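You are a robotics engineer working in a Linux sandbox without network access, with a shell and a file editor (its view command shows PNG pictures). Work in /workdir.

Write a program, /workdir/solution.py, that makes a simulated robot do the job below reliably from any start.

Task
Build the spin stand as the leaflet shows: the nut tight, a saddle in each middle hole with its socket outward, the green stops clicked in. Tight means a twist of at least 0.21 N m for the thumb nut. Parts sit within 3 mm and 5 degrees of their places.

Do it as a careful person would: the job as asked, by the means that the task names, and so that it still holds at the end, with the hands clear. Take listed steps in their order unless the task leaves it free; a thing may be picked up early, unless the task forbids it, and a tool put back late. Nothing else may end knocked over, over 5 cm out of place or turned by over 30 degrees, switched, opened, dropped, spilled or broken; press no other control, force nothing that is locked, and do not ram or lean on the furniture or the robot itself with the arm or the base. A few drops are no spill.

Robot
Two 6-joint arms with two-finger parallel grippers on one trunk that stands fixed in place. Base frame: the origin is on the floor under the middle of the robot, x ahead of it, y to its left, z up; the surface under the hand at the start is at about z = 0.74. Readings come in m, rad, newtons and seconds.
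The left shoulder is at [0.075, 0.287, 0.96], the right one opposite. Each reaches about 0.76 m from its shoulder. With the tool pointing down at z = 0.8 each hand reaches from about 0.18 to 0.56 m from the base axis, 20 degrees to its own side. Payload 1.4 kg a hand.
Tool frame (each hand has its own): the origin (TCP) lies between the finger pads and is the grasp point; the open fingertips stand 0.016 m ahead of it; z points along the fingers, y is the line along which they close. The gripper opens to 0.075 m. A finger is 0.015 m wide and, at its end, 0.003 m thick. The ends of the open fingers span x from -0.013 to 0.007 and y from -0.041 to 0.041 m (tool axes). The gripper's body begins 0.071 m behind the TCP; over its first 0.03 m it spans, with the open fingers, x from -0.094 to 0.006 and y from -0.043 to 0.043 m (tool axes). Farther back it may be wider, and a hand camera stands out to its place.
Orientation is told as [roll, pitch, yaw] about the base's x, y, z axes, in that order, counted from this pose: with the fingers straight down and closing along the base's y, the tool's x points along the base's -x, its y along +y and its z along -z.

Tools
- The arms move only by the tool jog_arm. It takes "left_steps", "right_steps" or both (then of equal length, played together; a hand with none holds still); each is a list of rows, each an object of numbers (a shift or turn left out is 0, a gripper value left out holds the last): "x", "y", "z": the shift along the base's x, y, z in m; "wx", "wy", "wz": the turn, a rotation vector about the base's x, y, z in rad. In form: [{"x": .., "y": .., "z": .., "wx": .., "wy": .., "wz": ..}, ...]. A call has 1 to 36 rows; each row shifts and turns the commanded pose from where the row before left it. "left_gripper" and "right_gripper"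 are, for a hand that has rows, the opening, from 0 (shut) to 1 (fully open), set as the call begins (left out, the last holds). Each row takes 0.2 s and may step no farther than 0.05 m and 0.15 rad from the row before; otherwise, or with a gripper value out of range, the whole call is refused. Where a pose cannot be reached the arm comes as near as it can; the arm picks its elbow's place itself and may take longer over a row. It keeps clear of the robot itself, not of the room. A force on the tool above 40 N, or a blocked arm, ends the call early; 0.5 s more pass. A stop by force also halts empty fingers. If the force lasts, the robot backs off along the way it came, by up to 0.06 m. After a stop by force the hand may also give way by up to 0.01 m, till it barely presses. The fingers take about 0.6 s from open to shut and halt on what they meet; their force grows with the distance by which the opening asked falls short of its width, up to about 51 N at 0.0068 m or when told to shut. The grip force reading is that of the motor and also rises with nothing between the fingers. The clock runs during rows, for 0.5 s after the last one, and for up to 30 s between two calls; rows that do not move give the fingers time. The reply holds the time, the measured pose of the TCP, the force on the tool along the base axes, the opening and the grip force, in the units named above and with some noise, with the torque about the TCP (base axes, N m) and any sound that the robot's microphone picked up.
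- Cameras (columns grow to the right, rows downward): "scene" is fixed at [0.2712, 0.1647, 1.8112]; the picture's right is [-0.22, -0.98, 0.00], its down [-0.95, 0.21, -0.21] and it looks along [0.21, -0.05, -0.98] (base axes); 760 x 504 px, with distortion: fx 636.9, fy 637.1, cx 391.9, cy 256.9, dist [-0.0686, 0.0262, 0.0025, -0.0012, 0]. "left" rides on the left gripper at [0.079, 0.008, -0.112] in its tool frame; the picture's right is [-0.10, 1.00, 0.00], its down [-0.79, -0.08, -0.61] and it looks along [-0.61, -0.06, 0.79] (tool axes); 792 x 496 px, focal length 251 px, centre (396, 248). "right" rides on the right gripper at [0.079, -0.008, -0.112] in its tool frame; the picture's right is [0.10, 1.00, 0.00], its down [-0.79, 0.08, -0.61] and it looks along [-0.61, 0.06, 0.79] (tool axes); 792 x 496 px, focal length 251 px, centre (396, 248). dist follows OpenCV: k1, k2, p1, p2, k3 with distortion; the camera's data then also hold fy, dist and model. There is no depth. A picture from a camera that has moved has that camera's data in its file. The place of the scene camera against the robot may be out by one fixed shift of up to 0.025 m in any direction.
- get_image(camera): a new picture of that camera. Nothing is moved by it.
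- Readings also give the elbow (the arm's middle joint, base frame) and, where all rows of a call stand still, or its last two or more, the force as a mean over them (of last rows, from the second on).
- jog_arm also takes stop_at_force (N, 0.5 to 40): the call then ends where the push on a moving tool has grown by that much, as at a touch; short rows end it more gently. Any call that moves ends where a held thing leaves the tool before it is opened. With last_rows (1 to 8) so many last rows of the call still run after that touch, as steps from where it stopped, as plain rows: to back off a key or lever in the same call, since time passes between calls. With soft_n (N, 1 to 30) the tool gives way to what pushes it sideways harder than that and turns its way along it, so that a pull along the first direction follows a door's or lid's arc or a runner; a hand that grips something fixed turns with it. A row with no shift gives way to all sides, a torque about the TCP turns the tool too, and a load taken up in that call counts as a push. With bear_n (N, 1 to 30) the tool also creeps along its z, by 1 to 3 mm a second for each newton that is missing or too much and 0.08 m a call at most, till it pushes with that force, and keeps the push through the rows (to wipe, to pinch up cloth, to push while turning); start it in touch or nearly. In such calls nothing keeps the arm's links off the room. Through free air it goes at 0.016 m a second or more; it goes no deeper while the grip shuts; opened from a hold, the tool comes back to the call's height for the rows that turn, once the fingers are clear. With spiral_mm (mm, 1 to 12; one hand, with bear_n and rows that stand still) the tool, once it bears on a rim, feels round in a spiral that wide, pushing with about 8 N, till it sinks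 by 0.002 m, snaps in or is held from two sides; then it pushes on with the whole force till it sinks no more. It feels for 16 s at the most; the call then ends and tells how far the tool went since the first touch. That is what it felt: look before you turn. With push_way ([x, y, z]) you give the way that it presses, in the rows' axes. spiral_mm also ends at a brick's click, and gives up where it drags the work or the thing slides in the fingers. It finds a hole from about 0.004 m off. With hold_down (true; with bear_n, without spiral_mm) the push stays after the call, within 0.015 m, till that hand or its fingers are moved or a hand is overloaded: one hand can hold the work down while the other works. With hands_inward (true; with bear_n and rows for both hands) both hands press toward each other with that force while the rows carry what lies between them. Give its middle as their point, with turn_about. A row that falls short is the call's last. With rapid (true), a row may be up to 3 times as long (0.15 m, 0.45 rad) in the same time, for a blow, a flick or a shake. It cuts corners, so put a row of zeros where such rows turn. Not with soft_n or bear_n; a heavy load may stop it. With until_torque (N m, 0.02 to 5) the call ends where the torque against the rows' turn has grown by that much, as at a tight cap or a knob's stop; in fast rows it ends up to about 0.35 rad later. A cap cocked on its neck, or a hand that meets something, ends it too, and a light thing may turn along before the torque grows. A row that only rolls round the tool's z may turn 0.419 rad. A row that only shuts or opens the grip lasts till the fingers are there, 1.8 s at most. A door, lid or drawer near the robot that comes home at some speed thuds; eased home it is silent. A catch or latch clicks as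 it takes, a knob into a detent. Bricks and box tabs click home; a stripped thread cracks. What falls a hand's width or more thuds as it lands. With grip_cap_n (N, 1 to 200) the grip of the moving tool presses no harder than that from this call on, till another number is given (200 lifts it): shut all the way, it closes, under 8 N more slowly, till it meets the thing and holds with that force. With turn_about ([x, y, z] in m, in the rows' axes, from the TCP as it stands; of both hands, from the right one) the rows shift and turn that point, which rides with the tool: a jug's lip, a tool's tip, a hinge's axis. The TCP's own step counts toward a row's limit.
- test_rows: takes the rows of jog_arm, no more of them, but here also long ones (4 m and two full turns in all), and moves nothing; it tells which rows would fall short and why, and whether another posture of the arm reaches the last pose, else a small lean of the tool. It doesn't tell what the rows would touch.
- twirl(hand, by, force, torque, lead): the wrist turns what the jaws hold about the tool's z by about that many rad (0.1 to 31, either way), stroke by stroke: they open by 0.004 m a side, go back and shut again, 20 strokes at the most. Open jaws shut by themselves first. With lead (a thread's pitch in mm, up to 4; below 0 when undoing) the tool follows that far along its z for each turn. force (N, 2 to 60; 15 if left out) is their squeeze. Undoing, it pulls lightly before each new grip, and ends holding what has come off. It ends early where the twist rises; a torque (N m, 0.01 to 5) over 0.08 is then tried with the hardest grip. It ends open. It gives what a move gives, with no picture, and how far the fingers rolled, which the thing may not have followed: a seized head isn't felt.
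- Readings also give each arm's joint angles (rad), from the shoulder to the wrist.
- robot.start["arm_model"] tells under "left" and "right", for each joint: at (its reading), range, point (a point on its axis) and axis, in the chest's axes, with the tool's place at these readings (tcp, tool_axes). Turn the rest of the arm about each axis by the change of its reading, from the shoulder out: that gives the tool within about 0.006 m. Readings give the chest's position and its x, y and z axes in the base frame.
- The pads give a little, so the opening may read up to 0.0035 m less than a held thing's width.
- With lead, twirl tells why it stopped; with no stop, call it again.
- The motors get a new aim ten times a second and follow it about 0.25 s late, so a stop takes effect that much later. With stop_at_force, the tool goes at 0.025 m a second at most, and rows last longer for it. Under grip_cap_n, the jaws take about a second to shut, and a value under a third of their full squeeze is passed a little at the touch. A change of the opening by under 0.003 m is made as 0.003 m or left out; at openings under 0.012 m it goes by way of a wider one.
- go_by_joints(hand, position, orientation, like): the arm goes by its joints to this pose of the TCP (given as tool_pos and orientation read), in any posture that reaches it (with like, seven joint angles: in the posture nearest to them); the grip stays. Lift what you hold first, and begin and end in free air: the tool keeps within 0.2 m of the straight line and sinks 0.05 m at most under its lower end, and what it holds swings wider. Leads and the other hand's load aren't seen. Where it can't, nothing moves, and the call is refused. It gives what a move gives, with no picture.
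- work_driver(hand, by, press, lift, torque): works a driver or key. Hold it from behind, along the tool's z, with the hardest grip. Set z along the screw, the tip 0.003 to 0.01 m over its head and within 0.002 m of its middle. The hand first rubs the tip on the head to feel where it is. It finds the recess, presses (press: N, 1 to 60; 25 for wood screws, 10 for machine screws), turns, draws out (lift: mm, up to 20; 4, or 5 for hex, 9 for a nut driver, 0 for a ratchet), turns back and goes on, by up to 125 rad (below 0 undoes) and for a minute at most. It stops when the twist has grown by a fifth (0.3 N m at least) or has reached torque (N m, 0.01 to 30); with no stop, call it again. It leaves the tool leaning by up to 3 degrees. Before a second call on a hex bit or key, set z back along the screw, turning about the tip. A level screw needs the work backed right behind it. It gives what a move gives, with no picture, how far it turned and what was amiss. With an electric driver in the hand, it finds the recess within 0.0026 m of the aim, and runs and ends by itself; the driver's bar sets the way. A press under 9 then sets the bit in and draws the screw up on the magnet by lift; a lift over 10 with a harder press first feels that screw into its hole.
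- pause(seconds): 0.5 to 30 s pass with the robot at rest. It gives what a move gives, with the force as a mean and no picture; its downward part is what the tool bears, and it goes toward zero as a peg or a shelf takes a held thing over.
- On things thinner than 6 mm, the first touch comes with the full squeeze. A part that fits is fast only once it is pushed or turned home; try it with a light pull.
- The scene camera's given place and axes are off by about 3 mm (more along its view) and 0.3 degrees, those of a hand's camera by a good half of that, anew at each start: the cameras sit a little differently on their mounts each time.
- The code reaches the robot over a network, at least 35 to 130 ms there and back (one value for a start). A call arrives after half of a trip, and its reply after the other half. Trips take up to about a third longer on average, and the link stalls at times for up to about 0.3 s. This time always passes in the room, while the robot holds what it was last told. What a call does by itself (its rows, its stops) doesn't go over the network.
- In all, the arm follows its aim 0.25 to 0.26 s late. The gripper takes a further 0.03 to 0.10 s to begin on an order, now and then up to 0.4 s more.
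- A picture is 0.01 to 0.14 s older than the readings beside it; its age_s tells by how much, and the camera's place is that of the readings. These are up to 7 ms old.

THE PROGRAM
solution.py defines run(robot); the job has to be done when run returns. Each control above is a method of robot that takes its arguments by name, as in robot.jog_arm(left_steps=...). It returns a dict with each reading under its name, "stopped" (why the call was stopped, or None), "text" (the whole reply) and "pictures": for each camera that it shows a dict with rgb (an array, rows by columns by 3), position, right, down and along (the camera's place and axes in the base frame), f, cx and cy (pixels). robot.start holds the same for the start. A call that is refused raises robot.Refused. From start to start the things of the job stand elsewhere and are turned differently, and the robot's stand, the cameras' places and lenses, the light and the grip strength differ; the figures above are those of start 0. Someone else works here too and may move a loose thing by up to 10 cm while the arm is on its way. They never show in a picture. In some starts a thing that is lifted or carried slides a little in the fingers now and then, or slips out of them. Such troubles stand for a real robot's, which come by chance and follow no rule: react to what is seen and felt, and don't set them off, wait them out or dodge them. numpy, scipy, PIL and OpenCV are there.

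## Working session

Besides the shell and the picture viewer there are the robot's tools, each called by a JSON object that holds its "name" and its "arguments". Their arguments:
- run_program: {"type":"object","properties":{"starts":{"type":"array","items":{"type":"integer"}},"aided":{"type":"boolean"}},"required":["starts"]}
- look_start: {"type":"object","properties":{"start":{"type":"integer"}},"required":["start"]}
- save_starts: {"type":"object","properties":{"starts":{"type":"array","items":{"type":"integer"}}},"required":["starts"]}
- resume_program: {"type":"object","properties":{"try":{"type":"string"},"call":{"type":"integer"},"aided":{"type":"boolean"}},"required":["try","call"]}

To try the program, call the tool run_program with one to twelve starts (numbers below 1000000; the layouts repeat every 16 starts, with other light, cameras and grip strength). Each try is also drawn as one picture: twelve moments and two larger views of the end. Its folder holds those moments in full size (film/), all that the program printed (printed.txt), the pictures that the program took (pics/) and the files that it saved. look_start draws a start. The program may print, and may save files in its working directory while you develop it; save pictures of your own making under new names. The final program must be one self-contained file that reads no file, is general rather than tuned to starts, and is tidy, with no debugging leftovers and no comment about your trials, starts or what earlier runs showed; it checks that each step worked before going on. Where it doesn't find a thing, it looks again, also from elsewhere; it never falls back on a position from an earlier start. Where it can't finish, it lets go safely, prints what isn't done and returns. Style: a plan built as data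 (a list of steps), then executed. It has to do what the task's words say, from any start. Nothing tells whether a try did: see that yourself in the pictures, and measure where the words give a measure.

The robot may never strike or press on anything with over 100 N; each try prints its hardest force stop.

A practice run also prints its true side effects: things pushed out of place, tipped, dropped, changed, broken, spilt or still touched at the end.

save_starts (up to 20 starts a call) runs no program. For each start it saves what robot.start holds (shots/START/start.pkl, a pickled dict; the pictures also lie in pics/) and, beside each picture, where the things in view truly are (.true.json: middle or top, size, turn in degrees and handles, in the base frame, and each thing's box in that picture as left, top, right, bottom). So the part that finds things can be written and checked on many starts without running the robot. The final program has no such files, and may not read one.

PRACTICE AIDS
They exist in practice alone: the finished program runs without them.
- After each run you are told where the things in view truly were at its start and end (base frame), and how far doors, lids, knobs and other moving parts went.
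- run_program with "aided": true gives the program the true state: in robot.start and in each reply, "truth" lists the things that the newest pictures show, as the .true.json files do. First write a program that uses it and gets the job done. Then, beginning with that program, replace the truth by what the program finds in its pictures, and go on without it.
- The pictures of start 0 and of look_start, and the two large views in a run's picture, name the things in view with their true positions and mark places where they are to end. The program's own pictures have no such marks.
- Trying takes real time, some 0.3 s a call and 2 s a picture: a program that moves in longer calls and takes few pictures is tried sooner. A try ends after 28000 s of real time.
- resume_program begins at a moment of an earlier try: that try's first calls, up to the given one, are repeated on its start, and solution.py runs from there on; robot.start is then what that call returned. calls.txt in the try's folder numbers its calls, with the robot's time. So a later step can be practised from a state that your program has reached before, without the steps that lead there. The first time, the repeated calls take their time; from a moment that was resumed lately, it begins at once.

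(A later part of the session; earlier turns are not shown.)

```bash
cd /workdir; cat src/k_builder.py
```

```text
# ---------------------------------------------------------------- building

HOVER = 5 * MM
TIGHT = 0.45
DRAG_FORCE = 3


class Builder(Observer):
    """The skills that the plan's steps name."""

    tight = False

    def reach(self, move):
        """Comes down round a thing with open fingers."""
        hand, thing = move.hand, move.thing
        grip = inverse(thing.frame) @ move.tool
        top = carry(thing.frame, thing.kind.shape.corners)[:, 2].max()
        up = way_up(move.tool)
        hover = np.clip(top + 18 * MM - move.tool[2, 3] + move.opening / 2 * abs(move.tool[2, 1]), 8 * MM, 28 * MM) * up

        def goal(view):
            tool = (self.refit_carrier if thing.mounted else self.refit_lying)(hand, view, thing) @ grip
            change = step_between(move.tool, tool)
            if not thing.mounted and (length(change[:3]) > 6 * MM or length(change[3:]) > 0.2):
                raise Surprise(f"the {thing.kind.name} lies otherwise")
            return shifted(tool, hover)

        self.go(hand, shifted(move.tool, (0.04 if thing.mounted else 0.08) * up), move.opening)
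        over = self.align(hand, goal, PAD, 1 if thing.mounted else 2)
        hand.glide_to(shifted(over, -hover))

    def take(self, move):
        hand, thing = move.hand, move.thing
        self.reach(move)
        if (hand.tool - hand.aimed)[2, 3] > 6 * MM:
            raise Trouble(f"a finger came down on something at the {thing.kind.name}")
        hand.set_opening(0)
        if abs(hand.opening + 1.5 * MM - move.width) > 4 * MM:
            hand.set_opening(move.opening)
            raise Trouble(f"the fingers missed the {thing.kind.name}")
        view = self.look(hand)
        pads = view.tool @ pose(PAD)
        off = step_between(np.eye(4), inverse(pads) @ thing.frame @ inverse(move.held) @ pose(PAD))
        hand.held = nudged(pose(PAD), off * (1, 0, 1, 0, 1, 0)) @ pose(-PAD) @ move.held
        hand.load, hand.width = thing, move.width
        hand.rise(25 * MM)

    def let_go(self, hand, play=7 * MM):
        hand.set_opening(hand.width + play)
        hand.load = None
        hand.rise(25 * MM)

    def lower(self, hand, over, depth):
        """Lowers a held thing from over its hole by a depth. If it bears on a rim, it feels for the hole."""
        for part in [part for part in np.array([5, 9, 20, 35]) * MM if part < depth - 2 * MM] + [depth]:
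            hand.glide_to(shifted(over, -(HOVER + part) * Z), SLOW / 2 if part < 10 * MM else SLOW)
            if (hand.tool - hand.aimed)[2, 3] > 3.8 * MM:
                hand.feel_down()
                return

    def click_in(self, hand, over, depth):
        """Pushes a held thing from over its socket ever harder, then eases off. Tells whether it clicked."""
        rim, home = (shifted(over, -(HOVER + part) * Z) for part in (depth / 2, depth))
        hand.heard = ""
        hand.glide_to(rim, SLOW / 2)
        for force in range(4, 25, 4):
            if "snap" not in hand.heard:
                hand.press(rim, force)
        for force in (4, 0):
            hand.press(home if "snap" in hand.heard else rim, force)
        return "snap" in hand.heard

    def set_down(self, hand, seat, carrier, local, gap):
        """Brings a held thing into its seat, and keeps hold of it."""
        above = (seat.travel + HOVER) * Z

        def goal(view):
            held = inverse(view.tool) @ self.refit_held(hand, view)
            return shifted(self.refit_carrier(hand, view, carrier) @ local, above) @ inverse(held)

        self.go(hand, shifted(carrier.frame @ local, above + 10 * MM * Z) @ inverse(hand.held), hand.opening)
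        for _ in range(3):
            over = self.align(hand, goal, hand.held[:3, 3], 3)
            if seat.clicks:
                seated = self.click_in(hand, over, seat.travel)
            else:
                self.lower(hand, over, seat.travel - gap + 1 * MM)
                seated = self.height_over(hand, carrier, local) < min(gap + 3.5 * MM, seat.travel - 2.5 * MM)
            if seated:
                return
            hand.glide_to(shifted(over, 5 * MM * Z))
        raise Trouble(f"the {hand.load.kind.name} doesn't go into its place")

    def height_over(self, hand, carrier, local):
        view = self.look(hand)
        return (self.refit_held(hand, view) - self.refit_carrier(hand, view, carrier) @ local)[2, 3]

    def put_down(self, hand, spots, costs):
        """Lays the held thing on the best of some free spots of the table."""
        self.refit_held(hand, self.look(hand))
        index, gap = self.world.choose_seat(hand, spots, 10 * MM, costs)
        self.go(hand, shifted(spots[index], 30 * MM * Z) @ inverse(hand.held), hand.opening)
        over = self.align(hand, lambda view: shifted(spots[index], 10 * MM * Z) @ inverse(hand.held), PAD, 1)
        hand.glide_to(shifted(over, (gap - 11 * MM) * Z))
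        hand.load.frame, hand.load.detours = spots[index], hand.load.detours + 3
        self.let_go(hand)

    def lay_aside(self, move):
        self.take(move)
        self.put_down(move.hand, *move.spots)

    def drag(self, thing):
        """Draws a bar over the table with shut fingertips, for as long as it follows as planned."""
        if thing.kind not in (SILVER_ARM, BLACK_ARM):
            raise Trouble(f"no way to bring the {thing.kind.name} to its place")
        hand, tools, frames = plan_drag(self.world, thing)
        self.reach(Move(hand, thing, tools[0], 0.0))
        lag = (hand.aimed - tools[0])[:3, 3]
        for last in range(7, len(tools) + 7, 7):
            last = min(last, len(tools) - 1)
            hand.press(shifted(tools[max(last - 7, 0):last + 1], lag), DRAG_FORCE)
            view = self.look(hand)
            reached = length((tools - view.tool)[:last + 1, :2, 3]).argmin()
            lag[:2] += 0.5 * (tools[last] - view.tool)[:2, 3]
            thing.frame = frames[reached]
            self.refit_lying(hand, view, thing, 6 * MM)
            if length(carry(thing.frame, SPINE) - carry(frames[reached], SPINE)).max() > 15 * MM:
                break
        hand.press(hand.tool, 0)
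        hand.rise(60 * MM)
        self.refit_lying(hand, self.look(hand), thing, 4 * MM)

    def make_room(self):
        """Lays aside the small parts that would be hard to take from under the rotor."""
        for seat in () if self.world.rotor else (SADDLE_SEAT, PEG_SEAT):
            for move in iter(lambda: self.world.early_move(seat), None):
                self.lay_aside(move)

    def free_hands(self):
        """Lets go of whatever the hands hold, and parks them."""
        for hand in sorted(self.hands, key=lambda hand: hand.busy):
            if hand.lost_load:
                self.world.things.remove(hand.load)
                hand.load = None
            if hand.load:
                self.put_down(hand, *self.world.spots(hand.load, hand.load.kind.poses[-1]))
            elif self.world.things and not hand.parked:
                hand.set_opening(hand.opening + 10 * MM)
                hand.rise(25 * MM)
            hand.busy = False
            self.park(hand)

    def turn_rotor(self, angle):
        move = next(self.world.rotor_grips(self.hands, angle), None)
        if move is None:
            raise Trouble("no grip to turn the rotor by")
        hand = move.hand
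        self.reach(move)
        hand.set_opening(0 if move.thing.kind is HUB else move.width + 2 * MM)
        hand.follow(hand.joints_for(self.world.spin(np.linspace(0, angle, 30)) @ hand.aimed), 0.4)
        self.world.turn_rotor(angle)
        hand.set_opening(move.opening)
        hand.rise(25 * MM)
        self.refit_carrier(hand, self.look(hand), move.thing)

    def fetch(self, seat):
        """Gets a part for a seat into a hand, and gives that hand."""
        for _ in range(12):
            move = self.world.next_move(seat)
            try:
                if move.hand is None:
                    self.drag(move.thing)
                elif move.turn:
                    self.turn_rotor(move.turn)
                elif move.spots:
                    self.lay_aside(move)
                else:
                    self.take(move)
                    return move.hand
            except Surprise:
                if any(hand.load for hand in self.hands):
                    raise
        raise Trouble(f"no good grip on the {seat.kind.name}")

    def mount(self, seat):
        hand = self.fetch(seat)
        thing, free = hand.load, self.world.free_seats(seat)
        index, gap = self.world.choose_seat(hand, self.world.seat_frames(seat), seat.travel)
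        carrier, local = free[index]
        self.set_down(hand, seat, carrier, local, gap)
        thing.frame, thing.mounted = carrier.frame @ local, True
        self.let_go(hand, 18 * MM if seat.clicks else 7 * MM)
        self.check_seated(hand, thing)

    def fill(self, seat):
        while self.world.free_seats(seat):
            self.mount(seat)

    def check_seated(self, hand, thing):
        view = self.look(hand)
        self.fit_mounted([view], thing, self.in_front(hand, view, thing))

    def tighten(self):
        """Screws the nut down stroke by stroke, while the other hand keeps the rotor from turning."""
        if self.tight:
            return
        hub, nut = self.world.all(HUB)[0], self.world.all(NUT)[0]
        holder, hand, arc = self.world.plan_screwing()
        self.reach(holder)
        holder.hand.set_opening(holder.width + 3 * MM)
        holder.hand.busy = True
        middle = arc[len(arc) // 2]
        self.go(hand, shifted(middle, 0.04 * Z), SCREWING_OPENING)
        over = self.align(hand, lambda view: shifted(middle, self.refit_carrier(hand, view, hub)[:3, 3] - hub.place + 0.02 * Z), PAD, 2)
        hand.glide_to(shifted(over, -0.02 * Z))
        arc, lift, seated = shifted(arc, (hand.aimed - middle)[:3, 3]), 0.0, False
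        for _ in range(1000 // len(arc)):
            joints = hand.joints_for(shifted(arc, lift * Z))
            back = joints[length(joints - hand.aim).argmin()::-1]
            hand.play(np.vstack([hand.aim, paced(hand.side, [hand.aim, *back], 1.0)]), SCREWING_OPENING)
            lift += 0.4 * (arc[0] - hand.tool)[2, 3]
            hand.set_opening(0)
            if not seated:
                seated = hand.play(paced(hand.side, joints, 0.6), until_torque=0.3)
            elif self.pull_tight(hand, joints):
                break
            else:
                seated = False
        else:
            raise Trouble("the nut doesn't come tight")
        hand.set_opening(SCREWING_OPENING)
        hand.rise(30 * MM)
        nut.frame, self.tight = hub.frame @ raised(64), True
        self.check_seated(hand, nut)
        self.park(hand)
        holder.hand.busy = False
        holder.hand.set_opening(holder.opening)
        holder.hand.rise(25 * MM)
        self.refit_carrier(holder.hand, self.look(holder.hand), holder.thing)

    def pull_tight(self, hand, joints):
        """Turns on in small steps till the twist, read at rest, is enough."""
        for aim in joints[1:]:
            hand.play([aim] * 2)
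            if hand.twist > TIGHT:
                return True
        return False

    def inspect(self):
        self.survey()
        for seat in SEATS:
            if self.world.free_seats(seat):
                raise Trouble(f"a {seat.kind.name} is not in its place")


# ---------------------------------------------------------------- the job

# A step that is done already does nothing, so after any trouble the plan is begun anew.
PLAN = [
    ("freeing the hands", Builder.free_hands),
    ("looking over the table", Builder.survey),
    ("making room for the rotor", Builder.make_room),
    ("the lower bearing ring", Builder.fill, LOWER_RING_SEAT),
    ("the ball cage", Builder.fill, CAGE_SEAT),
    ("the upper bearing ring", Builder.fill, UPPER_RING_SEAT),
    ("the red hub", Builder.fill, HUB_SEAT),
    ("the silver arm", Builder.fill, SILVER_SEAT),
    ("the black arm", Builder.fill, BLACK_SEAT),
    ("the clamp disc", Builder.fill, DISC_SEAT),
    ("the thumb nut", Builder.fill, NUT_SEAT),
    ("tightening the thumb nut", Builder.tighten),
    ("the saddles", Builder.fill, SADDLE_SEAT),
    ("the green stops", Builder.fill, PEG_SEAT),
    ("the last look", Builder.inspect),
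]
TRIES = 6


def run(robot):
    carry_out(Builder(robot), PLAN)


def carry_out(builder, plan):
    """Goes through the plan till it is done, or has failed TRIES times with no further part mounted."""
    failures, reached = collections.Counter(), 0
    while max(failures.values(), default=0) < TRIES:
        try:
            for index, (name, skill, *arguments) in enumerate(plan):
                reached = max(reached, index)
                skill(builder, *arguments)
            print("The spin stand is built.")
            return
        except Exception as trouble:
            print(f"Trouble with {name}: {trouble}")
            failures[len(builder.world.rotor)] += 1
        builder.free_hands()
    print("Not done:", ", ".join(step[0] for step in plan[reached:]))
```

```bash
cd /workdir; cat src/i_planning.py
```

```text
# ---------------------------------------------------------------- ways to take a thing

@dataclass
class Pinches:
    """Where the pads may hold a kind: rows of point (3), closing axis (3), width and cost.

    give is how much higher they still hold it; rolls are slants at which it comes round in them.
    Pinches that cost ROUGH or more, and skewed ones, serve only to put the thing down elsewhere.
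    """
    rows: list
    give: float
    rolls: tuple = (0,)
    skews: tuple = (0, -12, 12, -24, 24, -35, 35)


ROUGH = 5


def all_round(height, width, degrees=10, cost=0):
    return [(0, 0, height, np.cos(angle), np.sin(angle), 0, width, cost) for angle in steps_of(degrees, 180)]


ARM_PINCHES = Pinches([(x * end, 0, 7.5, 0, 1, 0, 22, cost) for end in (-1, 1) for x, cost in (
    (38, 0), (50, 0.4), (22, ROUGH), (70, ROUGH + 1), (90, ROUGH + 3))], 5.5, (0, -6, 6, -11, 11, -15, 15, -20, 20, -26, 26), (0,))
PINCHES = {
    RING: Pinches(all_round(4.5, 36), 3.5), CAGE: Pinches(all_round(5, 36), 2.5), DISC: Pinches(all_round(4.2, 40), 3.5),
    HUB: Pinches(all_round(49, 55.6), 3), NUT: Pinches(all_round(9, 31), 4),
    SILVER_ARM: ARM_PINCHES, BLACK_ARM: ARM_PINCHES,
    SADDLE: Pinches([(0, 0, 11, 0, 1, 0, 31.8, 0), (0, 0, 16, 1, 0, 0, 43.7, 1.5)], 5, (0, -8, 8)),
    PEG: Pinches(all_round(20, 15.8, 12) + all_round(13, 15.8, 12, ROUGH + 2) + all_round(26, 15.8, 12, ROUGH + 2)
                 + [(0, 0, 14.6, 0, 0, 1, 29.3, ROUGH)], 3.5),
}
TURNING_PINCHES = Pinches([(x * end, 0, 7.5, 0, 1, 0, 22, cost) for end in (-1, 1) for x, cost in (
    (138, 0), (100, 0.2), (55, 0.4))], 3)


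class Grips:
    """Tool poses that take a thing as it lies, and how it would then lie in the tool's frame."""

    def __init__(self, thing, pinches, rough):
        rows = np.array([row for row in pinches.rows if rough or row[7] < ROUGH], float)
        rows = rows[np.abs(rows[:, 3:6] @ thing.frame[2, :3]) < 0.62]
        skews = pinches.skews if rough else (0,)
        row, sign, lean, roll, skew = (values.ravel() for values in np.meshgrid(
            np.arange(len(rows)), (-1, 1), np.arange(-40, 53, 4) * DEG, np.array(pinches.rolls) * DEG, np.array(skews) * DEG))
        points, axes = carry(thing.frame, rows[row, :3] * MM), sign[:, None] * rows[row, 3:6] @ thing.frame[:3, :3].T
        yaw, slant = np.arctan2(-axes[:, 0], axes[:, 1]), np.arcsin(axes[:, 2])
        self.tools, square = (pose(points - turned @ PAD, turned) for turned in (
            tool_axes(yaw + skew, lean, slant + roll), tool_axes(yaw, lean, slant)))
        self.held = inverse(square) @ thing.frame
        self.width = rows[row, 6] * MM
        self.give = pinches.give * MM - self.width / 2 * np.abs(np.sin(roll))
        self.cost = (rows[row, 7] + ((lean - 8 * DEG) / (40 * DEG)) ** 2 + (slant / (20 * DEG)) ** 2
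                     + (roll / (18 * DEG)) ** 2 + (skew / (15 * DEG)) ** 2)


# ---------------------------------------------------------------- planning among the things

TRUNK = Shape([box(None, (-100, 125), (-400, 400), (400, 970))])
COLUMN = np.array([8, 20, 40, 70, 100, 130]) * MM
SPARE = 0.7 * MM
DIRECT = 6.0
SCREWING_HEIGHT = 120.5 * MM
SCREWING_OPENING = 48 * MM
TURNS = tuple(np.array([0, -30, 30, -60, 60, -90, 90, -120, 120, -150, 150, 180]) * DEG)


@dataclass
class Move:
    """A way to take a thing and to set it down, after turning the rotor by turn.

    spots are poses on the table with their costs, if the thing is only to be laid elsewhere.
    """
    hand: Hand
    thing: Thing
    tool: np.ndarray = None
    opening: float = None
    width: float = None
    held: np.ndarray = None
    turn: float = 0.0
    cost: float = 0.0
    spots: tuple = None


def posture_cost(hand, tools):
    room = joint_room(hand.errors.joints(tools))
    return np.where(room > 0.04, (np.maximum(0.3 - room, 0) / 0.2) ** 2, np.inf)


def seat_cost(hand, tools, seats):
    """The cost of setting a thing down: best with the camera well above it, and the fingers steep."""
    sight = unit((tools @ hand.errors.eye)[..., :3, 3] - seats[..., :3, 3])
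    return (posture_cost(hand, tools) + (np.arccos(np.clip(sight[..., 2], -1, 1)) / (55 * DEG)) ** 4
            + (np.arccos(np.clip(-tools[..., 2, 2], -1, 1)) / (60 * DEG)) ** 4)


def distances(points, obstacles):
    """How far points are from the obstacles and the table, which the fingertips may graze."""
    result = points[..., 2] - TABLE + 1.5 * MM
    for shape, frame in obstacles:
        result = np.minimum(result, shape.distance(frame, points))
    return result


def gripper_clearance(tools, opening, obstacles):
    middles, radii = gripper_balls(opening)
    return (distances(carry(tools, middles), obstacles) - radii).min(-1)


def outer_balls(count=36):
    """The indices of some of the gripper's balls that lie far apart, the fingertips first."""
    middles = gripper_balls(0.04)[0]
    chosen = list(np.flatnonzero((middles[:, 2] > 13 * MM) & (np.abs(middles[:, 1]) > 0.021) & (np.abs(middles[:, 0] - MM) > 4 * MM)))
    while len(chosen) < count:
        chosen.append(length(middles[:, None] - middles[chosen]).min(-1).argmax())
    return chosen


OUTER_BALLS = outer_balls()


def may_clear(tools, openings, obstacles, most):
    """A quick first check of many tool poses: whether rising by most might set them free."""
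    middles, radii = gripper_balls(openings, OUTER_BALLS)
    return (distances(carry(tools, middles), obstacles) - radii).min(-1, initial=1) + most > SPARE


def rise_to_clear(tool, opening, obstacles, most):
    """How far a tool pose has to rise to be free, with a free way up from it; None if it can't."""
    middles, radii = gripper_balls(opening)
    points = carry(tool, middles)
    room = distances(points, obstacles) - radii
    if room.min() + most < SPARE:
        return None
    rises, near = np.arange(0, max(most, 0) + 1e-6, 0.5 * MM), room < most + SPARE
    free = (distances(points[near] + np.outer(rises, Z)[:, None], obstacles) - radii[near] >= SPARE).all(-1)
    if not free.any():
        return None
    rise = rises[free.argmax()]
    column = shifted(tool, rise * Z + np.outer(COLUMN, way_up(tool)))
    return rise if gripper_clearance(column, opening, obstacles).min() > 0.5 * SPARE else None


def arm_shapes(hand, joints, opening):
    """The gripper and the links of an arm, as the other one's obstacles."""
    places = link_frames(hand.side, joints + hand.errors.values[5:])[0]
    cube = np.array(list(itertools.product((-0.035, 0.035), repeat=3)))
    links = [Solid((places[first:first + 2, None] + cube).reshape(-1, 3)) for first in (1, 2, 3)]
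    return [(gripper_bulk(opening), hand.errors.tool(joints)), (Shape(links), np.eye(4))]


def arm_clearance(hand, joints, opening, obstacles):
    """The clearance of the gripper, its load and the forearm for rows of joint angles."""
    middles, radii = gripper_balls(opening)
    if hand.load:
        edges = hand.load.kind.shape.edges
        load = carry(hand.held, edges[::len(edges) // 100 + 1, 0])
        middles, radii = np.vstack([middles, load]), np.r_[radii, np.zeros(len(load))]
    places = link_frames(hand.side, joints + hand.errors.values[5:])[0]
    forearm = np.linspace(places[:, 2], places[:, 3], 6, axis=1)
    points = np.concatenate([carry(hand.errors.tool(joints), middles), forearm], 1)
    return np.minimum((distances(points, obstacles) - np.r_[radii, np.full(6, 0.04)]).min(-1), joint_room(joints) + 0.02)


def reaches_above(hand, tool, height):
    return joint_room(hand.errors.joints(shifted(tool, height * Z))) > 0.02


class World:
    """The things on the table, and plans for moving among them."""

    def __init__(self, hands):
        self.hands, self.things, self.table = hands, [], None

    def all(self, kind, mounted=None):
        return [thing for thing in self.things if thing.kind is kind and mounted in (None, thing.mounted)]

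    @property
    def axis(self):
        return self.all(BASE)[0].place

    @property
    def rotor(self):
        return [thing for thing in self.things if thing.mounted]

    def spin(self, angle):
        """The motion of the rotor as it turns by an angle."""
        return flat_pose(self.axis, angle) @ pose(-self.axis)

    def turn_rotor(self, angle):
        for thing in self.rotor:
            thing.frame = self.spin(angle) @ thing.frame

    def free_seats(self, seat):
        """The carriers, with the poses on them, that no part has taken yet."""
        carriers = [thing for thing in self.things if thing.kind in seat.carriers and (thing.mounted or thing.kind is BASE)]
        return [(carrier, local) for carrier in carriers for local in seat.poses
                if all(length(thing.place - carry(carrier.frame, local[:3, 3])) > 8.5 * MM for thing in self.all(seat.kind, True))]

    def seat_frames(self, seat):
        return np.array([carrier.frame @ local for carrier, local in self.free_seats(seat)])

    def foreseen(self, seat):
        """The world as it will be when the saddles' or the stops' turn has come."""
        world = copy.copy(self)
        world.things = [thing for thing in self.things if thing.kind in (BASE, JIG, LEAFLET, PEG, seat.kind)]
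        for earlier in (HUB_SEAT, SILVER_SEAT, BLACK_SEAT, NUT_SEAT) + (SADDLE_SEAT,) * 4 * (seat is PEG_SEAT):
            world.things.append(Thing(earlier.kind, world.seat_frames(earlier)[0], mounted=True))
        return world

    def shapes(self, *without, turn=0.0):
        """Shape and frame of all that stands on the table."""
        spin = self.spin(turn) if turn else np.eye(4)
        return [(thing.kind.shape, spin @ thing.frame if thing.mounted else thing.frame) for thing in self.things
                if thing not in without and all(thing is not hand.load for hand in self.hands)]

    def obstacles(self, hand, *without, turn=0.0):
        others = [shape for other in self.hands if other is not hand and other.busy
                  for shape in arm_shapes(other, other.joints, other.opening)]
        return self.shapes(*without, turn=turn) + others + [(TRUNK, np.eye(4))]

    def route(self, hand, tool, opening):
        """Joint angles that lead to a pose: straight up, across as low as is safe, and straight down.

        The way across stays over the height of the loose parts, since they may have been moved.
        """
        tallest = 80 if self.all(HUB, False) and hand.load not in self.all(HUB) else 20
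        layer = Shape([box(None, (190, 900), (-780, 780), (0, tallest))]), pose(TABLE * Z)
        obstacles, start, best = self.obstacles(hand), hand.aimed, (0, None)
        for extra in (0, 0.02, 0.045, 0.07, 0.1, 0.13, 0.17, 0.22):
            level = min(start[2, 3], tool[2, 3]) + extra
            up, down = (hand.joints_for(shifted(end, np.outer(np.linspace(0, max(level - end[2, 3], 0), 5), Z)))
                        for end in (start, tool))
            across = np.linspace(up[-1], down[-1], int(np.abs(down[-1] - up[-1]).max() / 0.04) + 2)
            room = arm_clearance(hand, across, max(opening, hand.opening), obstacles).min()
            room = min(room, max(arm_clearance(hand, across, opening, [layer]).min() + 7 * MM, 8 * MM))
            if room > best[0]:
                best = room, np.vstack([up[1:], down[::-1]])
            if room > 12 * MM:
                break
        if best[1] is None:
            raise Trouble(f"no free way for the {hand.side} hand")
        return best[1]

    def take(self, hand, thing, grips, index, turn):
        """The grip of that index, opened and raised as far as it has to be; None if it isn't free."""
        obstacles = self.obstacles(hand, turn=turn)
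        for play in (14 * MM, 8 * MM, 22 * MM):
            opening = min(grips.width[index] + play, FULL_OPENING)
            dip = (opening - grips.width[index]) / 2 * abs(grips.tools[index][2, 1])
            rises = [rise_to_clear(grips.tools[index], width, obstacles, grips.give[index] + dip) for width in (opening, opening - 5 * MM)]
            if None not in rises:
                rise = max(max(rises) - dip, 0)
                tool = shifted(grips.tools[index], rise * Z)
                held = shifted(grips.held[index], -rise * tool[2, :3])
                move = Move(hand, thing, tool, opening, grips.width[index], held, turn)
                return move if reaches_above(hand, tool, 0.03) else None
        return None

    def in_sight(self, hand, tools, thing, turn):
        """Whether the camera sees a loose thing past the rotor, from just over these tool poses."""
        part = np.linspace(0.3, 1, 12)[:, None]
        lines = thing.middle + part * ((tools @ hand.errors.eye)[:, None, :3, 3] + 15 * MM * Z - thing.middle)
        rotor = [(other.kind.shape, self.spin(turn) @ other.frame) for other in self.rotor]
        return (distances(lines, rotor) > 5 * MM + 15 * MM * (1 - part[:, 0])).all(-1)

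    def gap(self, hand, thing, held, width, seat, travel, turn=0.0):
        """How far above its seat a held thing has to be let go; None if it can't be brought there."""
        tool = seat @ inverse(held)
        if not reaches_above(hand, tool, travel + 10 * MM):
            return None
        obstacles = self.obstacles(hand, thing, turn=turn)
        gaps = [rise_to_clear(tool, opening, obstacles, 5 * MM) for opening in (width - 1 * MM, width + 7 * MM)]
        return None if None in gaps else max(gaps)

    def plan(self, thing, seats, travel, costs=0.0, rough=False):
        """The best move that takes a thing to one of the seats, which turn with the rotor unless rough."""
        grips, best = Grips(thing, PINCHES[thing.kind], rough), Move(None, thing, cost=np.inf)
        for hand in self.hands:
            prices = grips.cost + posture_cost(hand, grips.tools)
            usable = np.argsort(prices)[:np.isfinite(prices).sum()]
            still = self.obstacles(hand, thing, *self.rotor)
            usable = usable[may_clear(grips.tools[usable], grips.width[usable] + 6 * MM, still, grips.give[usable])][:600]
            for turn in self.turns(thing.kind):
                extra = 0.0 if turn == 0 else 1.5 + abs(turn) / 2
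                obstacles, places = self.obstacles(hand, thing, turn=turn), seats if rough else self.spin(turn) @ seats
                chosen = usable[extra + prices[usable] + np.min(costs) < best.cost - 0.3]
                chosen = chosen[self.in_sight(hand, grips.tools[chosen], thing, turn)]
                chosen = chosen[may_clear(grips.tools[chosen], grips.width[chosen] + 6 * MM, obstacles, grips.give[chosen])][:250]
                tools = places @ inverse(grips.held[chosen])[:, None]
                totals = extra + prices[chosen, None] + costs + seat_cost(hand, tools, places)
                order = np.argsort(totals, None)[:min(1500, (totals < best.cost).sum())]
                grip, seat = np.unravel_index(order, totals.shape)
                free = may_clear(tools[grip, seat], grips.width[chosen[grip]] + 7 * MM, obstacles, 5 * MM)
                moves, checks = {}, 0
                for row, column in zip(grip[free], seat[free]):
                    if row not in moves:
                        moves[row] = self.take(hand, thing, grips, chosen[row], turn)
                    move = moves[row]
                    if move and self.gap(hand, thing, move.held, move.width, places[column], travel, turn) is not None:
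                        best, move.cost = move, totals[row, column]
                    checks += move is not None
                    if best is move or checks + len(moves) > 60:
                        break
        return best

    def spots(self, thing, lying):
        """Poses on the bare table at which a thing would lie well clear of all others and of the rotor's sweep."""
        places = np.array([(x, y, TABLE) for x in np.arange(0.27, 0.62, 0.03) for y in np.arange(-0.48, 0.49, 0.03)])
        yaws = np.array(steps_of(20, 360) if len(thing.kind.yaws) > 1 else steps_of(60, 360))
        frames = (flat_pose(places[:, None], yaws) @ lying).reshape(-1, 4, 4)
        points = carry(frames, thing.kind.shape.inside(thing.kind.colour)[::3] / 0.65 - thing.kind.shape.middle * 0.54)
        sweep = 0.16 if thing.kind in (SADDLE, PEG) or self.all(SILVER_ARM, True) else 0.07
        room = np.min([shape.distance(frame, points) for shape, frame in self.shapes(thing)]
                      + [length(points[..., :2] - self.axis[:2]) - sweep, -self.table.distance(points) - 10 * MM], (0, 2))
        return frames[room > 20 * MM], (np.maximum(60 * MM - room, 0)[room > 20 * MM] / (30 * MM)) ** 2

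    def good_spots(self, thing, seats):
        """Free spots with their costs: low where the thing can be taken well to one of the seats."""
        lying = thing.kind.poses[-1]
        spots, costs = self.spots(thing, lying)
        grips = Grips(Thing(thing.kind, lying), PINCHES[thing.kind], False)
        places = np.concatenate([self.spin(turn) @ seats[::len(seats) // 40 + 1] for turn in TURNS[:5]])
        onward = np.full(len(spots), np.inf)
        for hand in self.hands:
            chosen = np.argsort(grips.cost)[:600:3]
            prices = grips.cost[chosen] + seat_cost(hand, places @ inverse(grips.held[chosen])[:, None], places).min(-1)
            for index in np.argsort(prices)[:40:4]:
                onward = np.minimum(onward, prices[index] + posture_cost(hand, spots @ inverse(grips.held[chosen[index]])))
        best = np.argsort(costs + 2 * onward)[:600:2]
        return spots[best], (costs + 2 * onward)[best]

    def turns(self, kind):
        """The turns of the rotor that may help with a kind of part."""
        return TURNS if self.all(SILVER_ARM, True) or (self.all(HUB, True) and not kind.round) else TURNS[:1]

    def plan_aside(self, thing, seats):
        """A move that lays a thing where it can be taken well to one of the seats."""
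        spots, costs = self.good_spots(thing, seats)
        move = self.plan(thing, spots, 10 * MM, costs, rough=True)
        move.spots = spots, costs
        return move

    def next_move(self, seat):
        """The best move toward filling a seat: straight there, or else by way of a better spot. It has no hand if there is none."""
        seats, things = self.seat_frames(seat), self.all(seat.kind, False)
        if not things:
            raise Trouble(f"no {seat.kind.name} in sight")
        best = min((self.plan(thing, seats, seat.travel) for thing in things), key=lambda move: move.cost)
        for thing in things:
            if best.cost > DIRECT + thing.detours:
                aside = self.plan_aside(thing, seats)
                if aside.hand and (best.hand is None or aside.cost < best.cost + ROUGH):
                    return aside
        return best

    def early_move(self, seat):
        """A move that lays a thing aside now, because the rotor would make that harder; None if none does."""
        later = self.foreseen(seat)
        seats = later.seat_frames(seat)
        for thing in self.all(seat.kind, False):
            if not thing.detours and length(thing.place - self.axis) < 0.24 and later.plan(thing, seats, seat.travel).cost > DIRECT:
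                move = self.plan_aside(thing, seats)
                if move.cost < later.plan_aside(thing, seats).cost - 1:
                    return move
        return None

    def choose_seat(self, hand, seats, travel, costs=0.0):
        """For a held thing: the index of the best seat that it can be brought to, and the gap there."""
        totals = costs + seat_cost(hand, seats @ inverse(hand.held), seats)
        for index in np.argsort(totals)[:min(300, np.isfinite(totals).sum())]:
            gap = self.gap(hand, hand.load, hand.held, hand.width, seats[index], travel)
            if gap is not None:
                return index, gap
        raise Trouble(f"the {hand.load.kind.name} can't be set down as it is held")

    def rotor_grips(self, hands, angle):
        """Grips on the rotor with which it can be turned by an angle, best first: those that leave its middle free."""
        arms = self.all(SILVER_ARM, True) + self.all(BLACK_ARM, True)
        spins = self.spin(np.linspace(0, angle, int(abs(angle) / 0.15) + 2))
        options = []
        for thing in arms or self.all(HUB, True):
            grips = Grips(thing, TURNING_PINCHES if arms else PINCHES[HUB], False)
            off_axis = length((carry(grips.tools, BODY_BALLS[:, :3] * MM) - self.axis)[..., :2]).min(-1)
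            for hand in hands:
                costs = grips.cost + posture_cost(hand, spins[:, None] @ grips.tools).max(0)
                costs += (np.maximum(0.17 - off_axis, 0) / 0.03) ** 2
                options += [(costs[index], hand, thing, grips, index) for index in np.flatnonzero(np.isfinite(costs))]
        for cost, hand, thing, grips, index in sorted(options, key=lambda option: option[0])[:200]:
            move = self.take(hand, thing, grips, index, 0.0)
            still = self.obstacles(hand, *self.rotor)
            if move and gripper_clearance(spins @ move.tool, move.opening, still).min() > 5 * MM \
                    and reaches_above(hand, spins[-1] @ move.tool, 0.03):
                move.cost = cost
                yield move

    def stroke(self, hand, lean, holder):
        """The longest clockwise arc of tool poses round the nut that keeps clear of the holding hand."""
        axes = tool_axes(np.arange(180, -180, -4) * DEG, lean)
        tools = pose(self.axis + SCREWING_HEIGHT * Z - axes @ PAD, axes)
        joints = hand.errors.joints(tools)
        free = (joint_room(joints) > 0.09) & reaches_above(hand, tools, 0.03)
        other = arm_shapes(holder.hand, holder.hand.errors.joints(holder.tool), holder.opening)
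        free[free] = arm_clearance(hand, joints[free], SCREWING_OPENING, other) > 12 * MM
        runs = [list(run) for usable, run in itertools.groupby(range(len(free)), free.__getitem__) if usable]
        return tools[max(runs, key=len, default=[])[:40]]

    def plan_screwing(self):
        """A grip that holds the rotor, the other hand, and its stroke round the nut."""
        options = []
        for hand, other in (self.hands, self.hands[::-1]):
            for holder in itertools.islice(self.rotor_grips([other], 0.0), 0, 24, 3):
                options += [(holder, hand, self.stroke(hand, lean * DEG, holder)) for lean in (18, 26)]
        return max(options, key=lambda option: len(option[2]) - 4 * option[0].cost)


# ---------------------------------------------------------------- dragging a bar that lies out of reach

STRIDE = 5 * MM
GYRATION = 0.095
SPINE = np.outer(np.linspace(-0.144, 0.144, 25), X)
FINGERTIPS = np.array([(x, y * side, z + 0.6) for x, y, z in FINGER_END for side in (-1, 1)]) * MM


def floor_plan(world, thing):
    """A function that tells how far points are from what a bar on the table has to keep off."""
    def reader(room):
        return lambda points: room[tuple(np.clip(np.rint((points[..., :2] - CORNER) / CELL).astype(int), 0, np.array(CELLS) - 1).T)].T

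    grid = np.stack(np.meshgrid(*map(np.arange, CELLS), [0], indexing="ij"), -1)[:, :, 0] * CELL + np.r_[CORNER, TABLE + 3 * MM]
    fields = [-world.table.distance(grid)] + [other.kind.shape.distance(other.frame, grid) - (other.kind is not JIG) * 4 * MM
                                              for other in world.things if other is not thing and not other.mounted]
    return reader(np.min([field + max(12 * MM - reader(field)(carry(thing.frame, SPINE)).min(), 0) for field in fields], 0))


def strokes(frame, room):
    """Ways to draw a point of a bar along it and then aside: the points, the bar's poses and which of them it gets to."""
    handle, veer, strides, bend = (values.ravel() for values in np.meshgrid(
        np.array([-135, -85, -35, 35, 85, 135]) * MM, np.arange(-9, 10, 3) * DEG, (0, 4, 10, 18, 26, 34, 42, 50),
        np.array([-120, -90, -65, -40, -20, 20, 40, 65, 90, 120]) * DEG))
    handles, yaw, poses, free = np.outer(handle, X), np.full(len(handle), yaw_of(frame)), [], []
    place, ahead = carry(frame, handles), yaw + np.pi * (handle < 0)
    for count in range(80):
        poses.append(flat_pose(place, yaw) @ pose(-handles))
        free.append(room(carry(poses[-1], SPINE)).min(-1) > 9.5 * MM)
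        heading = ahead + np.where(count < strides, veer, bend)
        place = place + STRIDE * turn(np.outer(heading, Z)) @ X
        yaw = yaw + STRIDE * np.sin(heading - yaw) * handle / (handle ** 2 + GYRATION ** 2)
    return handles, np.stack(poses, 1), np.minimum.accumulate(np.stack(free, 1), 1)


def ease_of_taking(hands, kind, frames, room):
    """For poses of a bar on the table: the joints' room in its best grip, less for a slanted one."""
    grips = Grips(Thing(kind, np.eye(4)), Pinches(PINCHES[kind].rows, 0, (0, -13, 13), (0,)), True)
    chosen = np.random.default_rng(0).permutation(len(grips.tools))[:300]
    tools = frames[:, None] @ grips.tools[chosen]
    fingers = room(carry(tools, PAD + np.outer((-1, 1), Y) * 19 * MM)).min(-1)
    ease = np.max([joint_room(hand.errors.joints(tools)) for hand in hands], 0)
    return (np.minimum(ease, 0.25) - 0.01 * grips.cost[chosen] - (fingers < 2 * MM)).max(-1)


def fingertip_tools(world, thing, points):
    """The best hand, with its poses, to put the shut fingertips on a row of points; None if neither can."""
    axes = tool_axes(*(values.ravel() * DEG for values in np.meshgrid(np.arange(-180, 180, 15), np.arange(-40, 45, 10), np.arange(-50, 55, 5))))
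    tips = FINGERTIPS @ axes.transpose(0, 2, 1)
    tools = pose(points - tips[np.arange(len(tips)), tips[..., 2].argmin(-1)][:, None], axes[:, None])
    options = []
    for hand in world.hands:
        costs = posture_cost(hand, tools[:, np.linspace(0, len(points) - 1, 5).astype(int)]).max(-1) + 10 * (1 + axes[:, 2, 2])
        options += [(costs[index], hand, tools[index]) for index in np.flatnonzero(np.isfinite(costs))]
    for _, hand, path in sorted(options, key=lambda option: option[0])[:20]:
        if gripper_clearance(path, 0.0, world.obstacles(hand, thing)).min() > 3 * MM:
            return hand, path
    return None


def plan_drag(world, thing):
    """A hand, its poses and the poses of a bar that it drags to where that can be taken, or nearer to it."""
    room = floor_plan(world, thing)
    handles, poses, free = strokes(thing.frame, room)
    free[:, :-1] &= ~free[:, 1:] | (np.arange(free.shape[1] - 1) % 8 == 0)
    steps, ways = np.nonzero(free.T)
    ends = poses[ways, steps]
    first = np.unique(np.rint(np.c_[ends[:, :2, 3] / (4 * MM, 15 * MM), yaw_of(ends) / 0.04]), axis=0, return_index=True)[1]
    first = np.sort(first)[::len(first) // 1500 + 1]
    worth = ease_of_taking(world.hands, thing.kind, ends[first], room) - 0.25 * STRIDE * steps[first]
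    for index in first[np.argsort(-worth)[:min(40, (worth > worth[0]).sum())]]:
        frames = poses[ways[index], :steps[index] + 1]
        found = fingertip_tools(world, thing, carry(frames, (handles[ways[index]] + 10 * MM * Z)[None])[:, 0])
        if found:
            return *found, frames
    raise Trouble(f"the {thing.kind.name} lies out of reach")
```

```bash
cd /workdir; cat src/j_eyes.py src/h_hand.py src/f_seats.py
```

```text
# ---------------------------------------------------------------- looking and moving about

# Place, yaw, lean and roll of the left hand; the right one's are mirrored.
PARK = ((0.2, 0.5, 0.98), 0.6, 0.0, 0.0)
LOOKOUTS = (((0.37, 0.10, 0.91), -0.3, 0.0, 0.0), ((0.37, 0.36, 0.91), 0.3, 0.0, 0.15),
            ((0.55, 0.38, 0.90), 0.1, 0.4, -0.2), ((0.56, 0.16, 0.90), 0.2, 0.45, 0.1),
            ((0.47, 0.01, 0.91), -0.9, 0.35, 0.0))
LOOKOUT_SHIFTS = ((0, 0, 0), (-0.05, 0.05, 0), (0.02, -0.05, 0.01), (-0.09, -0.02, 0), (0, 0.09, 0.02))


def station(hand, place, yaw, lean, roll):
    return pose(np.multiply(place, (1, hand.outward, 1)), tool_axes(yaw * hand.outward, lean, roll * hand.outward))


def held_doubt(hand, tool, shift, spin):
    """The covariance of a held thing that may have slid between the pads and turned about them."""
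    lever = carry(tool, PAD) - carry(tool, hand.held[:3, 3])
    return spread((shift, 0.3 * MM, shift), (0.02, spin, 0.02), lever, tool[:3, :3])


class Observer:
    """Moves the hands through free air, and keeps the world's model true to their pictures."""

    def __init__(self, robot):
        self.robot = robot
        self.hands = [Hand(robot, side) for side in ("left", "right")]
        self.world, self.map, self.scene_pose = World(self.hands), None, None
        self.surveys = 0

    def go(self, hand, tool, opening):
        for other in self.hands:
            if other is not hand and not other.busy:
                self.park(other)
        hand.follow(self.world.route(hand, tool, opening), 0.6 if hand.load else 1.0, None if hand.load else opening)
        hand.learn_aim(1.0)

    def park(self, hand):
        if not hand.parked:
            hand.follow(self.world.route(hand, station(hand, *PARK), hand.opening), 1.0)
            hand.parked = True

    def look(self, hand):
        view = hand.picture()
        self.map.place(view, hand.errors)
        view.tool = view.pose @ inverse(hand.errors.eye)
        return view

    def tour(self, hand, shift):
        """Views from a hand's lookouts, after which it parks."""
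        views = []
        for (place, *angles), opening in zip(LOOKOUTS, itertools.cycle((FULL_OPENING, 0.035))):
            self.go(hand, station(hand, place + shift, *angles), opening)
            views.append(self.look(hand))
        self.park(hand)
        return views

    def survey(self):
        """Looks over the table, from elsewhere each time, and finds the things that aren't known or have moved."""
        for hand in self.hands:
            self.park(hand)
        views = [View(self.robot.get_image(camera="scene")["pictures"]["scene"])]
        shift = LOOKOUT_SHIFTS[self.surveys % len(LOOKOUT_SHIFTS)] + 0.04 * Z * bool(self.world.all(HUB, True))
        first, self.surveys = not self.world.things, self.surveys + 1
        if first:
            self.map = SpeckleMap(views[0])
        else:
            self.map.prepare(views[0])
            views[0].pose = self.scene_pose
        for hand in self.hands:
            own = self.tour(hand, shift)
            if first:
                hand.find_eye(own)
            views += [view for view in own if view.hits]
        if first:
            self.set_up(views)
        self.review_rotor(views)
        self.find_loose_things(views)

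    def set_up(self, views):
        """Maps the table and finds what stands fixed on it."""
        self.map.refine(views, {hand.side: hand.errors for hand in self.hands})
        self.scene_pose = views[0].pose
        self.world.table = Solid(np.vstack([self.map.spots - Z, self.map.spots + Z]))
        for fit in search(views, BASE, 1, []):
            self.world.things = [Thing(BASE, fit.frame), Thing(JIG, find_jig(views, fit.frame).frame)]
        if not self.world.things:
            raise Trouble("the base is not in sight")

    def find_loose_things(self, views):
        """Finds the leaflet and the parts that aren't mounted anew: by their colours, on the tray or where they were."""
        world = self.world
        old = [thing for thing in world.things if thing.kind not in (BASE, JIG) and not thing.mounted]
        world.things = [thing for thing in world.things if thing not in old]
        posts = [world.all(JIG)[0].frame @ pose(np.r_[post, 0] * MM) @ ON_TRAY[0] for post in POSTS]
        for kind in (LEAFLET,) + PARTS:
            before = [thing for thing in old if thing.kind is kind]
            hints = [thing.frame for thing in before] + posts * (kind.poses is ON_TRAY)
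            missing = kind.count - len(world.all(kind))
            for fit in search(views, kind, missing, world.shapes(), hints) if missing else ():
                detours = [thing.detours for thing in before if length(thing.place - fit.frame[:3, 3]) < 0.04]
                world.things.append(Thing(kind, fit.frame, detours=max(detours, default=0)))

    def fit_mounted(self, views, thing, others, spin=0.05, turn=0.0):
        frame = self.world.spin(turn) @ thing.frame
        return fit_shape(best_views(views, thing.kind.shape, frame), thing.kind.shape, frame,
                         spread((MM, MM, 2 * MM), (0.02, 0.02, spin * (len(thing.kind.yaws) > 1 or thing.kind is HUB))), others)

    def review_rotor(self, views):
        """Finds how the rotor is turned, and forgets the saddles that aren't on it."""
        world = self.world
        guides = world.all(SILVER_ARM, True) or world.all(HUB, True)
        if guides:
            def trial(angle):
                fit = self.fit_mounted(views, guides[0], world.shapes(guides[0], turn=angle), 0.15, angle)
                angle = wrap(yaw_of(fit.frame) - yaw_of(guides[0].frame))
                riders = [self.fit_mounted(views, thing, world.shapes(thing, turn=angle), turn=angle).quality
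                          for thing in world.all(SADDLE, True) + world.all(PEG, True) if fit.quality > GOOD_FIT]
                return 3 * fit.quality + sum(riders) - 0.05 * abs(angle), angle

            world.turn_rotor(max(map(trial, steps_of(20, 360)))[1])
        for saddle in world.all(SADDLE, True):
            fit = self.fit_mounted(views, saddle, world.shapes(saddle))
            if fit.quality < GOOD_FIT or length(fit.frame[:3, 3] - saddle.place) > 4 * MM:
                world.things.remove(saddle)

    def in_front(self, hand, view, *without):
        """All that may hide a thing in a hand's view, apart from that hand's gripper."""
        load = [(hand.load.kind.shape, view.tool @ hand.held)] if hand.load and hand.load not in without else []
        return self.world.obstacles(hand, *without) + load

    def refit_lying(self, hand, view, thing, shift=2 * MM):
        """Updates a loose thing from a view. One that isn't near its place is forgotten."""
        fit = fit_lying([view], thing.kind, thing.frame, self.in_front(hand, view, thing), shift, 0.06, 1.08)
        if fit.quality > GOOD_FIT:
            thing.frame = fit.frame
        elif fit.points >= 12:
            self.world.things.remove(thing)
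            raise Trouble(f"the {thing.kind.name} is not where it was")
        return thing.frame

    def fit_held(self, hand, view, shift, spin):
        others = self.in_front(hand, view, hand.load) + [(view.gripper, view.tool)]
        return fit_shape([view.unmasked()], hand.load.kind.shape, view.tool @ hand.held,
                         held_doubt(hand, view.tool, shift, spin), others)

    def refit_held(self, hand, view):
        """Where the load is in a view. If it has slid in the fingers, its grip is updated."""
        wide = self.fit_held(hand, view, 4 * MM, 0.15)
        close = self.fit_held(hand, view, 0.6 * MM, 0.015)
        if wide.quality > 1.25 * close.quality:
            close, hand.held = wide, inverse(view.tool) @ wide.frame
        return close.frame

    def refit_carrier(self, hand, view, carrier):
        """Where the base or a part of the rotor is in a view. The rotor's turn is updated."""
        others, lever = self.in_front(hand, view, carrier), self.world.axis + 0.08 * Z - carrier.place
        if carrier.kind is BASE:
            return fit_shape([view], BASE.shape, carrier.frame, spread((MM, MM, 0.2 * MM), 0.001), others).frame
        for spin in (0.15, 0.02):
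            fit = fit_shape([view], carrier.kind.shape, carrier.frame,
                            spread((0.5 * MM, 0.5 * MM, 0.3 * MM), (0.004, 0.004, spin), lever), others)
            self.world.turn_rotor(wrap(yaw_of(fit.frame) - yaw_of(carrier.frame)))
        return fit.frame

    def align(self, hand, find_goal, point, samples):
        """Brings the aim onto the tool pose that find_goal tells from a view, and gives that pose.

        The arm jitters, so it comes down some times. point is what has to be exact, in the tool's frame.
        """
        for count in range(1, samples + 5):
            view = self.look(hand)
            goal = hand.tool @ inverse(view.tool) @ find_goal(view)
            miss = step_between(hand.aimed @ pose(point), goal @ pose(point))
            if length(miss[:2]) > 40 * MM or length(miss[3:]) > 0.5:
                raise Surprise(f"the {hand.side} hand's goal is not as planned")
            if count > samples and length(miss[:2]) < 1.2 * MM / samples and length(miss[3:]) < 0.02:
                break
            hand.sink_to(shifted(goal, (count == 1) * 3 * MM * Z))
            hand.learn_aim(max(1 / count, 0.3))
        return goal


# ---------------------------------------------------------------- one arm

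ROW_KEYS = ("x", "y", "z", "wx", "wy", "wz")
FULL_OPENING = 0.075
RUN_UP = np.array([0.006, 0.01, 0.01, 0.025, 0.025, 0.025])
STIFFNESS = np.array([200, 200, 200, 10, 10, 10])
SLOW = 0.1


def paced(side, path, speed):
    """Joint aims, one for each row, along a path of joint angles, starting and ending gently."""
    path = np.asarray(path)
    fine = np.concatenate([np.linspace(a, b, 10, endpoint=False) for a, b in zip(path, path[1:])] + [path[-1:]])
    poses = forward(side, fine)
    steps = step_between(poses[:-1], poses[1:])
    effort = np.max([length(steps[:, :3]) / 0.045, length(steps[:, 3:]) / 0.135,
                     np.abs(np.diff(fine, axis=0)).max(-1) / 0.16], 0) / speed
    way = np.r_[0, np.cumsum(effort + 1e-9)]
    for count in itertools.count(1):
        rates = np.minimum(np.minimum(np.arange(1, count + 1), np.arange(count, 0, -1)) / 3, 1)
        if rates.sum() >= way[-1]:
            marks = np.cumsum(rates) / rates.sum() * way[-1]
            return np.stack([np.interp(marks, way, column) for column in fine.T], -1)


class Hand:
    """An arm with its gripper and camera. Poses are true ones, in the frame of the map.

    aim is where the joints should come to rest, on average, if nothing is in the tool's way.
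    """

    def __init__(self, robot, side):
        self.robot, self.side, self.outward = robot, side, 1 if side == "left" else -1
        self.read(robot.start)
        self.errors = ArmErrors(side, inverse(read_tool(robot.start, side)) @ View(robot.start["pictures"][side]).told)
        self.aim = self.joints
        self.load = self.held = self.width = None
        self.heard = ""
        self.parked = self.busy = False

    def read(self, reply):
        self.reply = reply
        self.joints = solve_joints(self.side, read_tool(reply, self.side))
        self.opening = reply[self.side + "_opening"]
        self.force = np.array(reply.get(self.side + "_mean force", reply[self.side + "_force"]))
        self.twist = reply[self.side + "_torque"][2]

    @property
    def tool(self):
        return self.errors.tool(self.joints)

    @property
    def aimed(self):
        return self.errors.tool(self.aim)

    @property
    def lost_load(self):
        return self.load is not None and self.opening < self.width - 8 * MM

    def joints_for(self, tool):
        return within_range(self.side, self.errors.joints(tool))

    def play(self, aims, opening=None, **stops):
        """Sends joint aims as rows. Tells whether they ended early, as the stops allow."""
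        grip = {} if opening is None else {self.side + "_gripper": float(np.clip(opening / FULL_OPENING, 0, 1))}
        poses = forward(self.side, np.vstack([self.aim, aims]))
        rows = [dict(zip(ROW_KEYS, map(float, step))) for step in step_between(poses[:-1], poses[1:])]
        self.parked = False
        for first in range(0, len(rows), 36):
            self.read(self.robot.jog_arm(**{self.side + "_steps": rows[first:first + 36]}, **grip, **stops))
            self.heard += self.reply.get("heard") or ""
            if self.reply["stopped"] or "out of reach" in self.reply["text"]:
                self.aim = self.joints
                if stops and self.reply["stopped"]:
                    return True
                raise Trouble(f"the {self.side} arm fell short: {self.reply['stopped'] or 'out of reach'}")
        self.aim = np.array(aims[-1])
        if self.lost_load:
            raise Trouble(f"the {self.load.kind.name} slipped out of the fingers")
        return False

    def set_opening(self, opening):
        self.play([self.aim], opening)

    def follow(self, path, speed, opening=None):
        self.play(paced(self.side, [self.aim, *path], speed), opening)

    def glide_to(self, tool, speed=SLOW):
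        """Moves the aim along a straight line."""
        step = step_between(self.aimed, tool)
        count = int(length(step[:3]) / (10 * MM)) + 1
        self.follow(self.joints_for(nudged(self.aimed, np.outer(np.arange(1, count + 1) / count, step))), speed)

    def rise(self, height):
        self.glide_to(shifted(self.aimed, height * (Z if self.load else way_up(self.aimed))), 3 * SLOW)

    def sink_to(self, tool):
        """Comes down onto a pose after a short run-up, so that friction always acts alike."""
        goal = self.joints_for(tool)
        rise = self.joints_for(shifted(tool, 10 * MM * Z)) - goal
        start = within_range(self.side, goal + np.where(rise < -0.002, -1, 1) * np.maximum(np.abs(rise), RUN_UP))
        self.play(np.vstack([paced(self.side, [self.aim, start], 3 * SLOW), start, paced(self.side, [start, goal], SLOW)]))

    def press(self, tools, force):
        """Pushes down at a pose or along poses. The soft joints are aimed past them by as much as the force will bend them."""
        path = [joints - force * jacobian(self.side, joints)[2] / STIFFNESS for joints in np.atleast_2d(self.joints_for(tools))]
        path = np.clip(path, JOINT_RANGE[:, 0] + 0.03, JOINT_RANGE[:, 1] - 0.03)
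        self.play(np.vstack([paced(self.side, [self.aim, *path], 2 * SLOW), path[-1]]))

    def feel_down(self):
        """Lets a held thing that bears on a rim find its hole, and pushes it on lightly."""
        self.play([self.aim] * 2, bear_n=4, spiral_mm=5, push_way=[0, 0, -1])
        self.aim = self.joints

    def learn_aim(self, share):
        """Takes in where the joints have come to rest in free air."""
        self.aim = self.aim + share * (self.joints - self.aim)

    def picture(self):
        """A new view, in which the hand's own gripper is masked."""
        view = View(self.robot.get_image(camera=self.side)["pictures"][self.side], self.side)
        self.joints = self.errors.joints_of(view)
        view.gripper = gripper_shape(self.opening)
        tool = view.told @ inverse(self.errors.eye)
        for solid in view.gripper.solids:
            corners = np.clip(view.pixels(carry(tool, solid.corners)), -3000, 3000).astype(np.int32)
            cv2.fillConvexPoly(view.hidden, cv2.convexHull(corners), 1)
        view.hidden = cv2.dilate(view.hidden, np.ones((5, 5), np.uint8))
        return view

    def find_eye(self, views):
        """Finds how the camera truly sits on the gripper, from the fingers in its views."""
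        steps = []
        for view in views:
            own = view.unmasked()
            own.pose = self.errors.told_eye
            fit = fit_shape([own], view.gripper, np.eye(4), spread(2 * MM, 0.002))
            steps.append(step_between(np.eye(4), fit.frame))
        self.errors.eye = inverse(nudged(np.eye(4), np.median(steps, 0))) @ self.errors.told_eye


@dataclass
class Seat:
    """Where a kind belongs: at one of some poses on a carrier. It engages from travel above them."""
    kind: Kind
    carriers: tuple
    poses: np.ndarray
    travel: float
    clicks: bool = False


def any_yaw(x, height, degrees=10):
    return flat_pose(np.array([x, 0, height]) * MM, np.array(steps_of(degrees, 360)))


LOWER_RING_SEAT = Seat(RING, (BASE,), any_yaw(0, 30), 54 * MM)
CAGE_SEAT = Seat(CAGE, (BASE,), any_yaw(0, 34), 48 * MM)
UPPER_RING_SEAT = Seat(RING, (BASE,), any_yaw(0, 40), 44 * MM)
HUB_SEAT = Seat(HUB, (BASE,), any_yaw(0, 44), 40 * MM)
SILVER_SEAT = Seat(SILVER_ARM, (HUB,), any_yaw(0, 50, 90), 27 * MM)
BLACK_SEAT = Seat(BLACK_ARM, (SILVER_ARM,), any_yaw(0, 0, 90)[1::2], 22 * MM)
DISC_SEAT = Seat(DISC, (HUB,), any_yaw(0, 60), 17 * MM)
NUT_SEAT = Seat(NUT, (HUB,), any_yaw(0, 71.5), 5.5 * MM)
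SADDLE_SEAT = Seat(SADDLE, (SILVER_ARM, BLACK_ARM),
                   flat_pose(np.array([[100, 0, 10 - SADDLE_LEG], [-100, 0, 10 - SADDLE_LEG]]) * MM, np.array([0, np.pi])),
                   SADDLE_LEG * MM)
PEG_SEAT = Seat(PEG, (SADDLE,), any_yaw(13, 10.5), 8.2 * MM, clicks=True)
SEATS = (LOWER_RING_SEAT, CAGE_SEAT, UPPER_RING_SEAT, HUB_SEAT, SILVER_SEAT, BLACK_SEAT, DISC_SEAT, NUT_SEAT, SADDLE_SEAT,
         PEG_SEAT)
```

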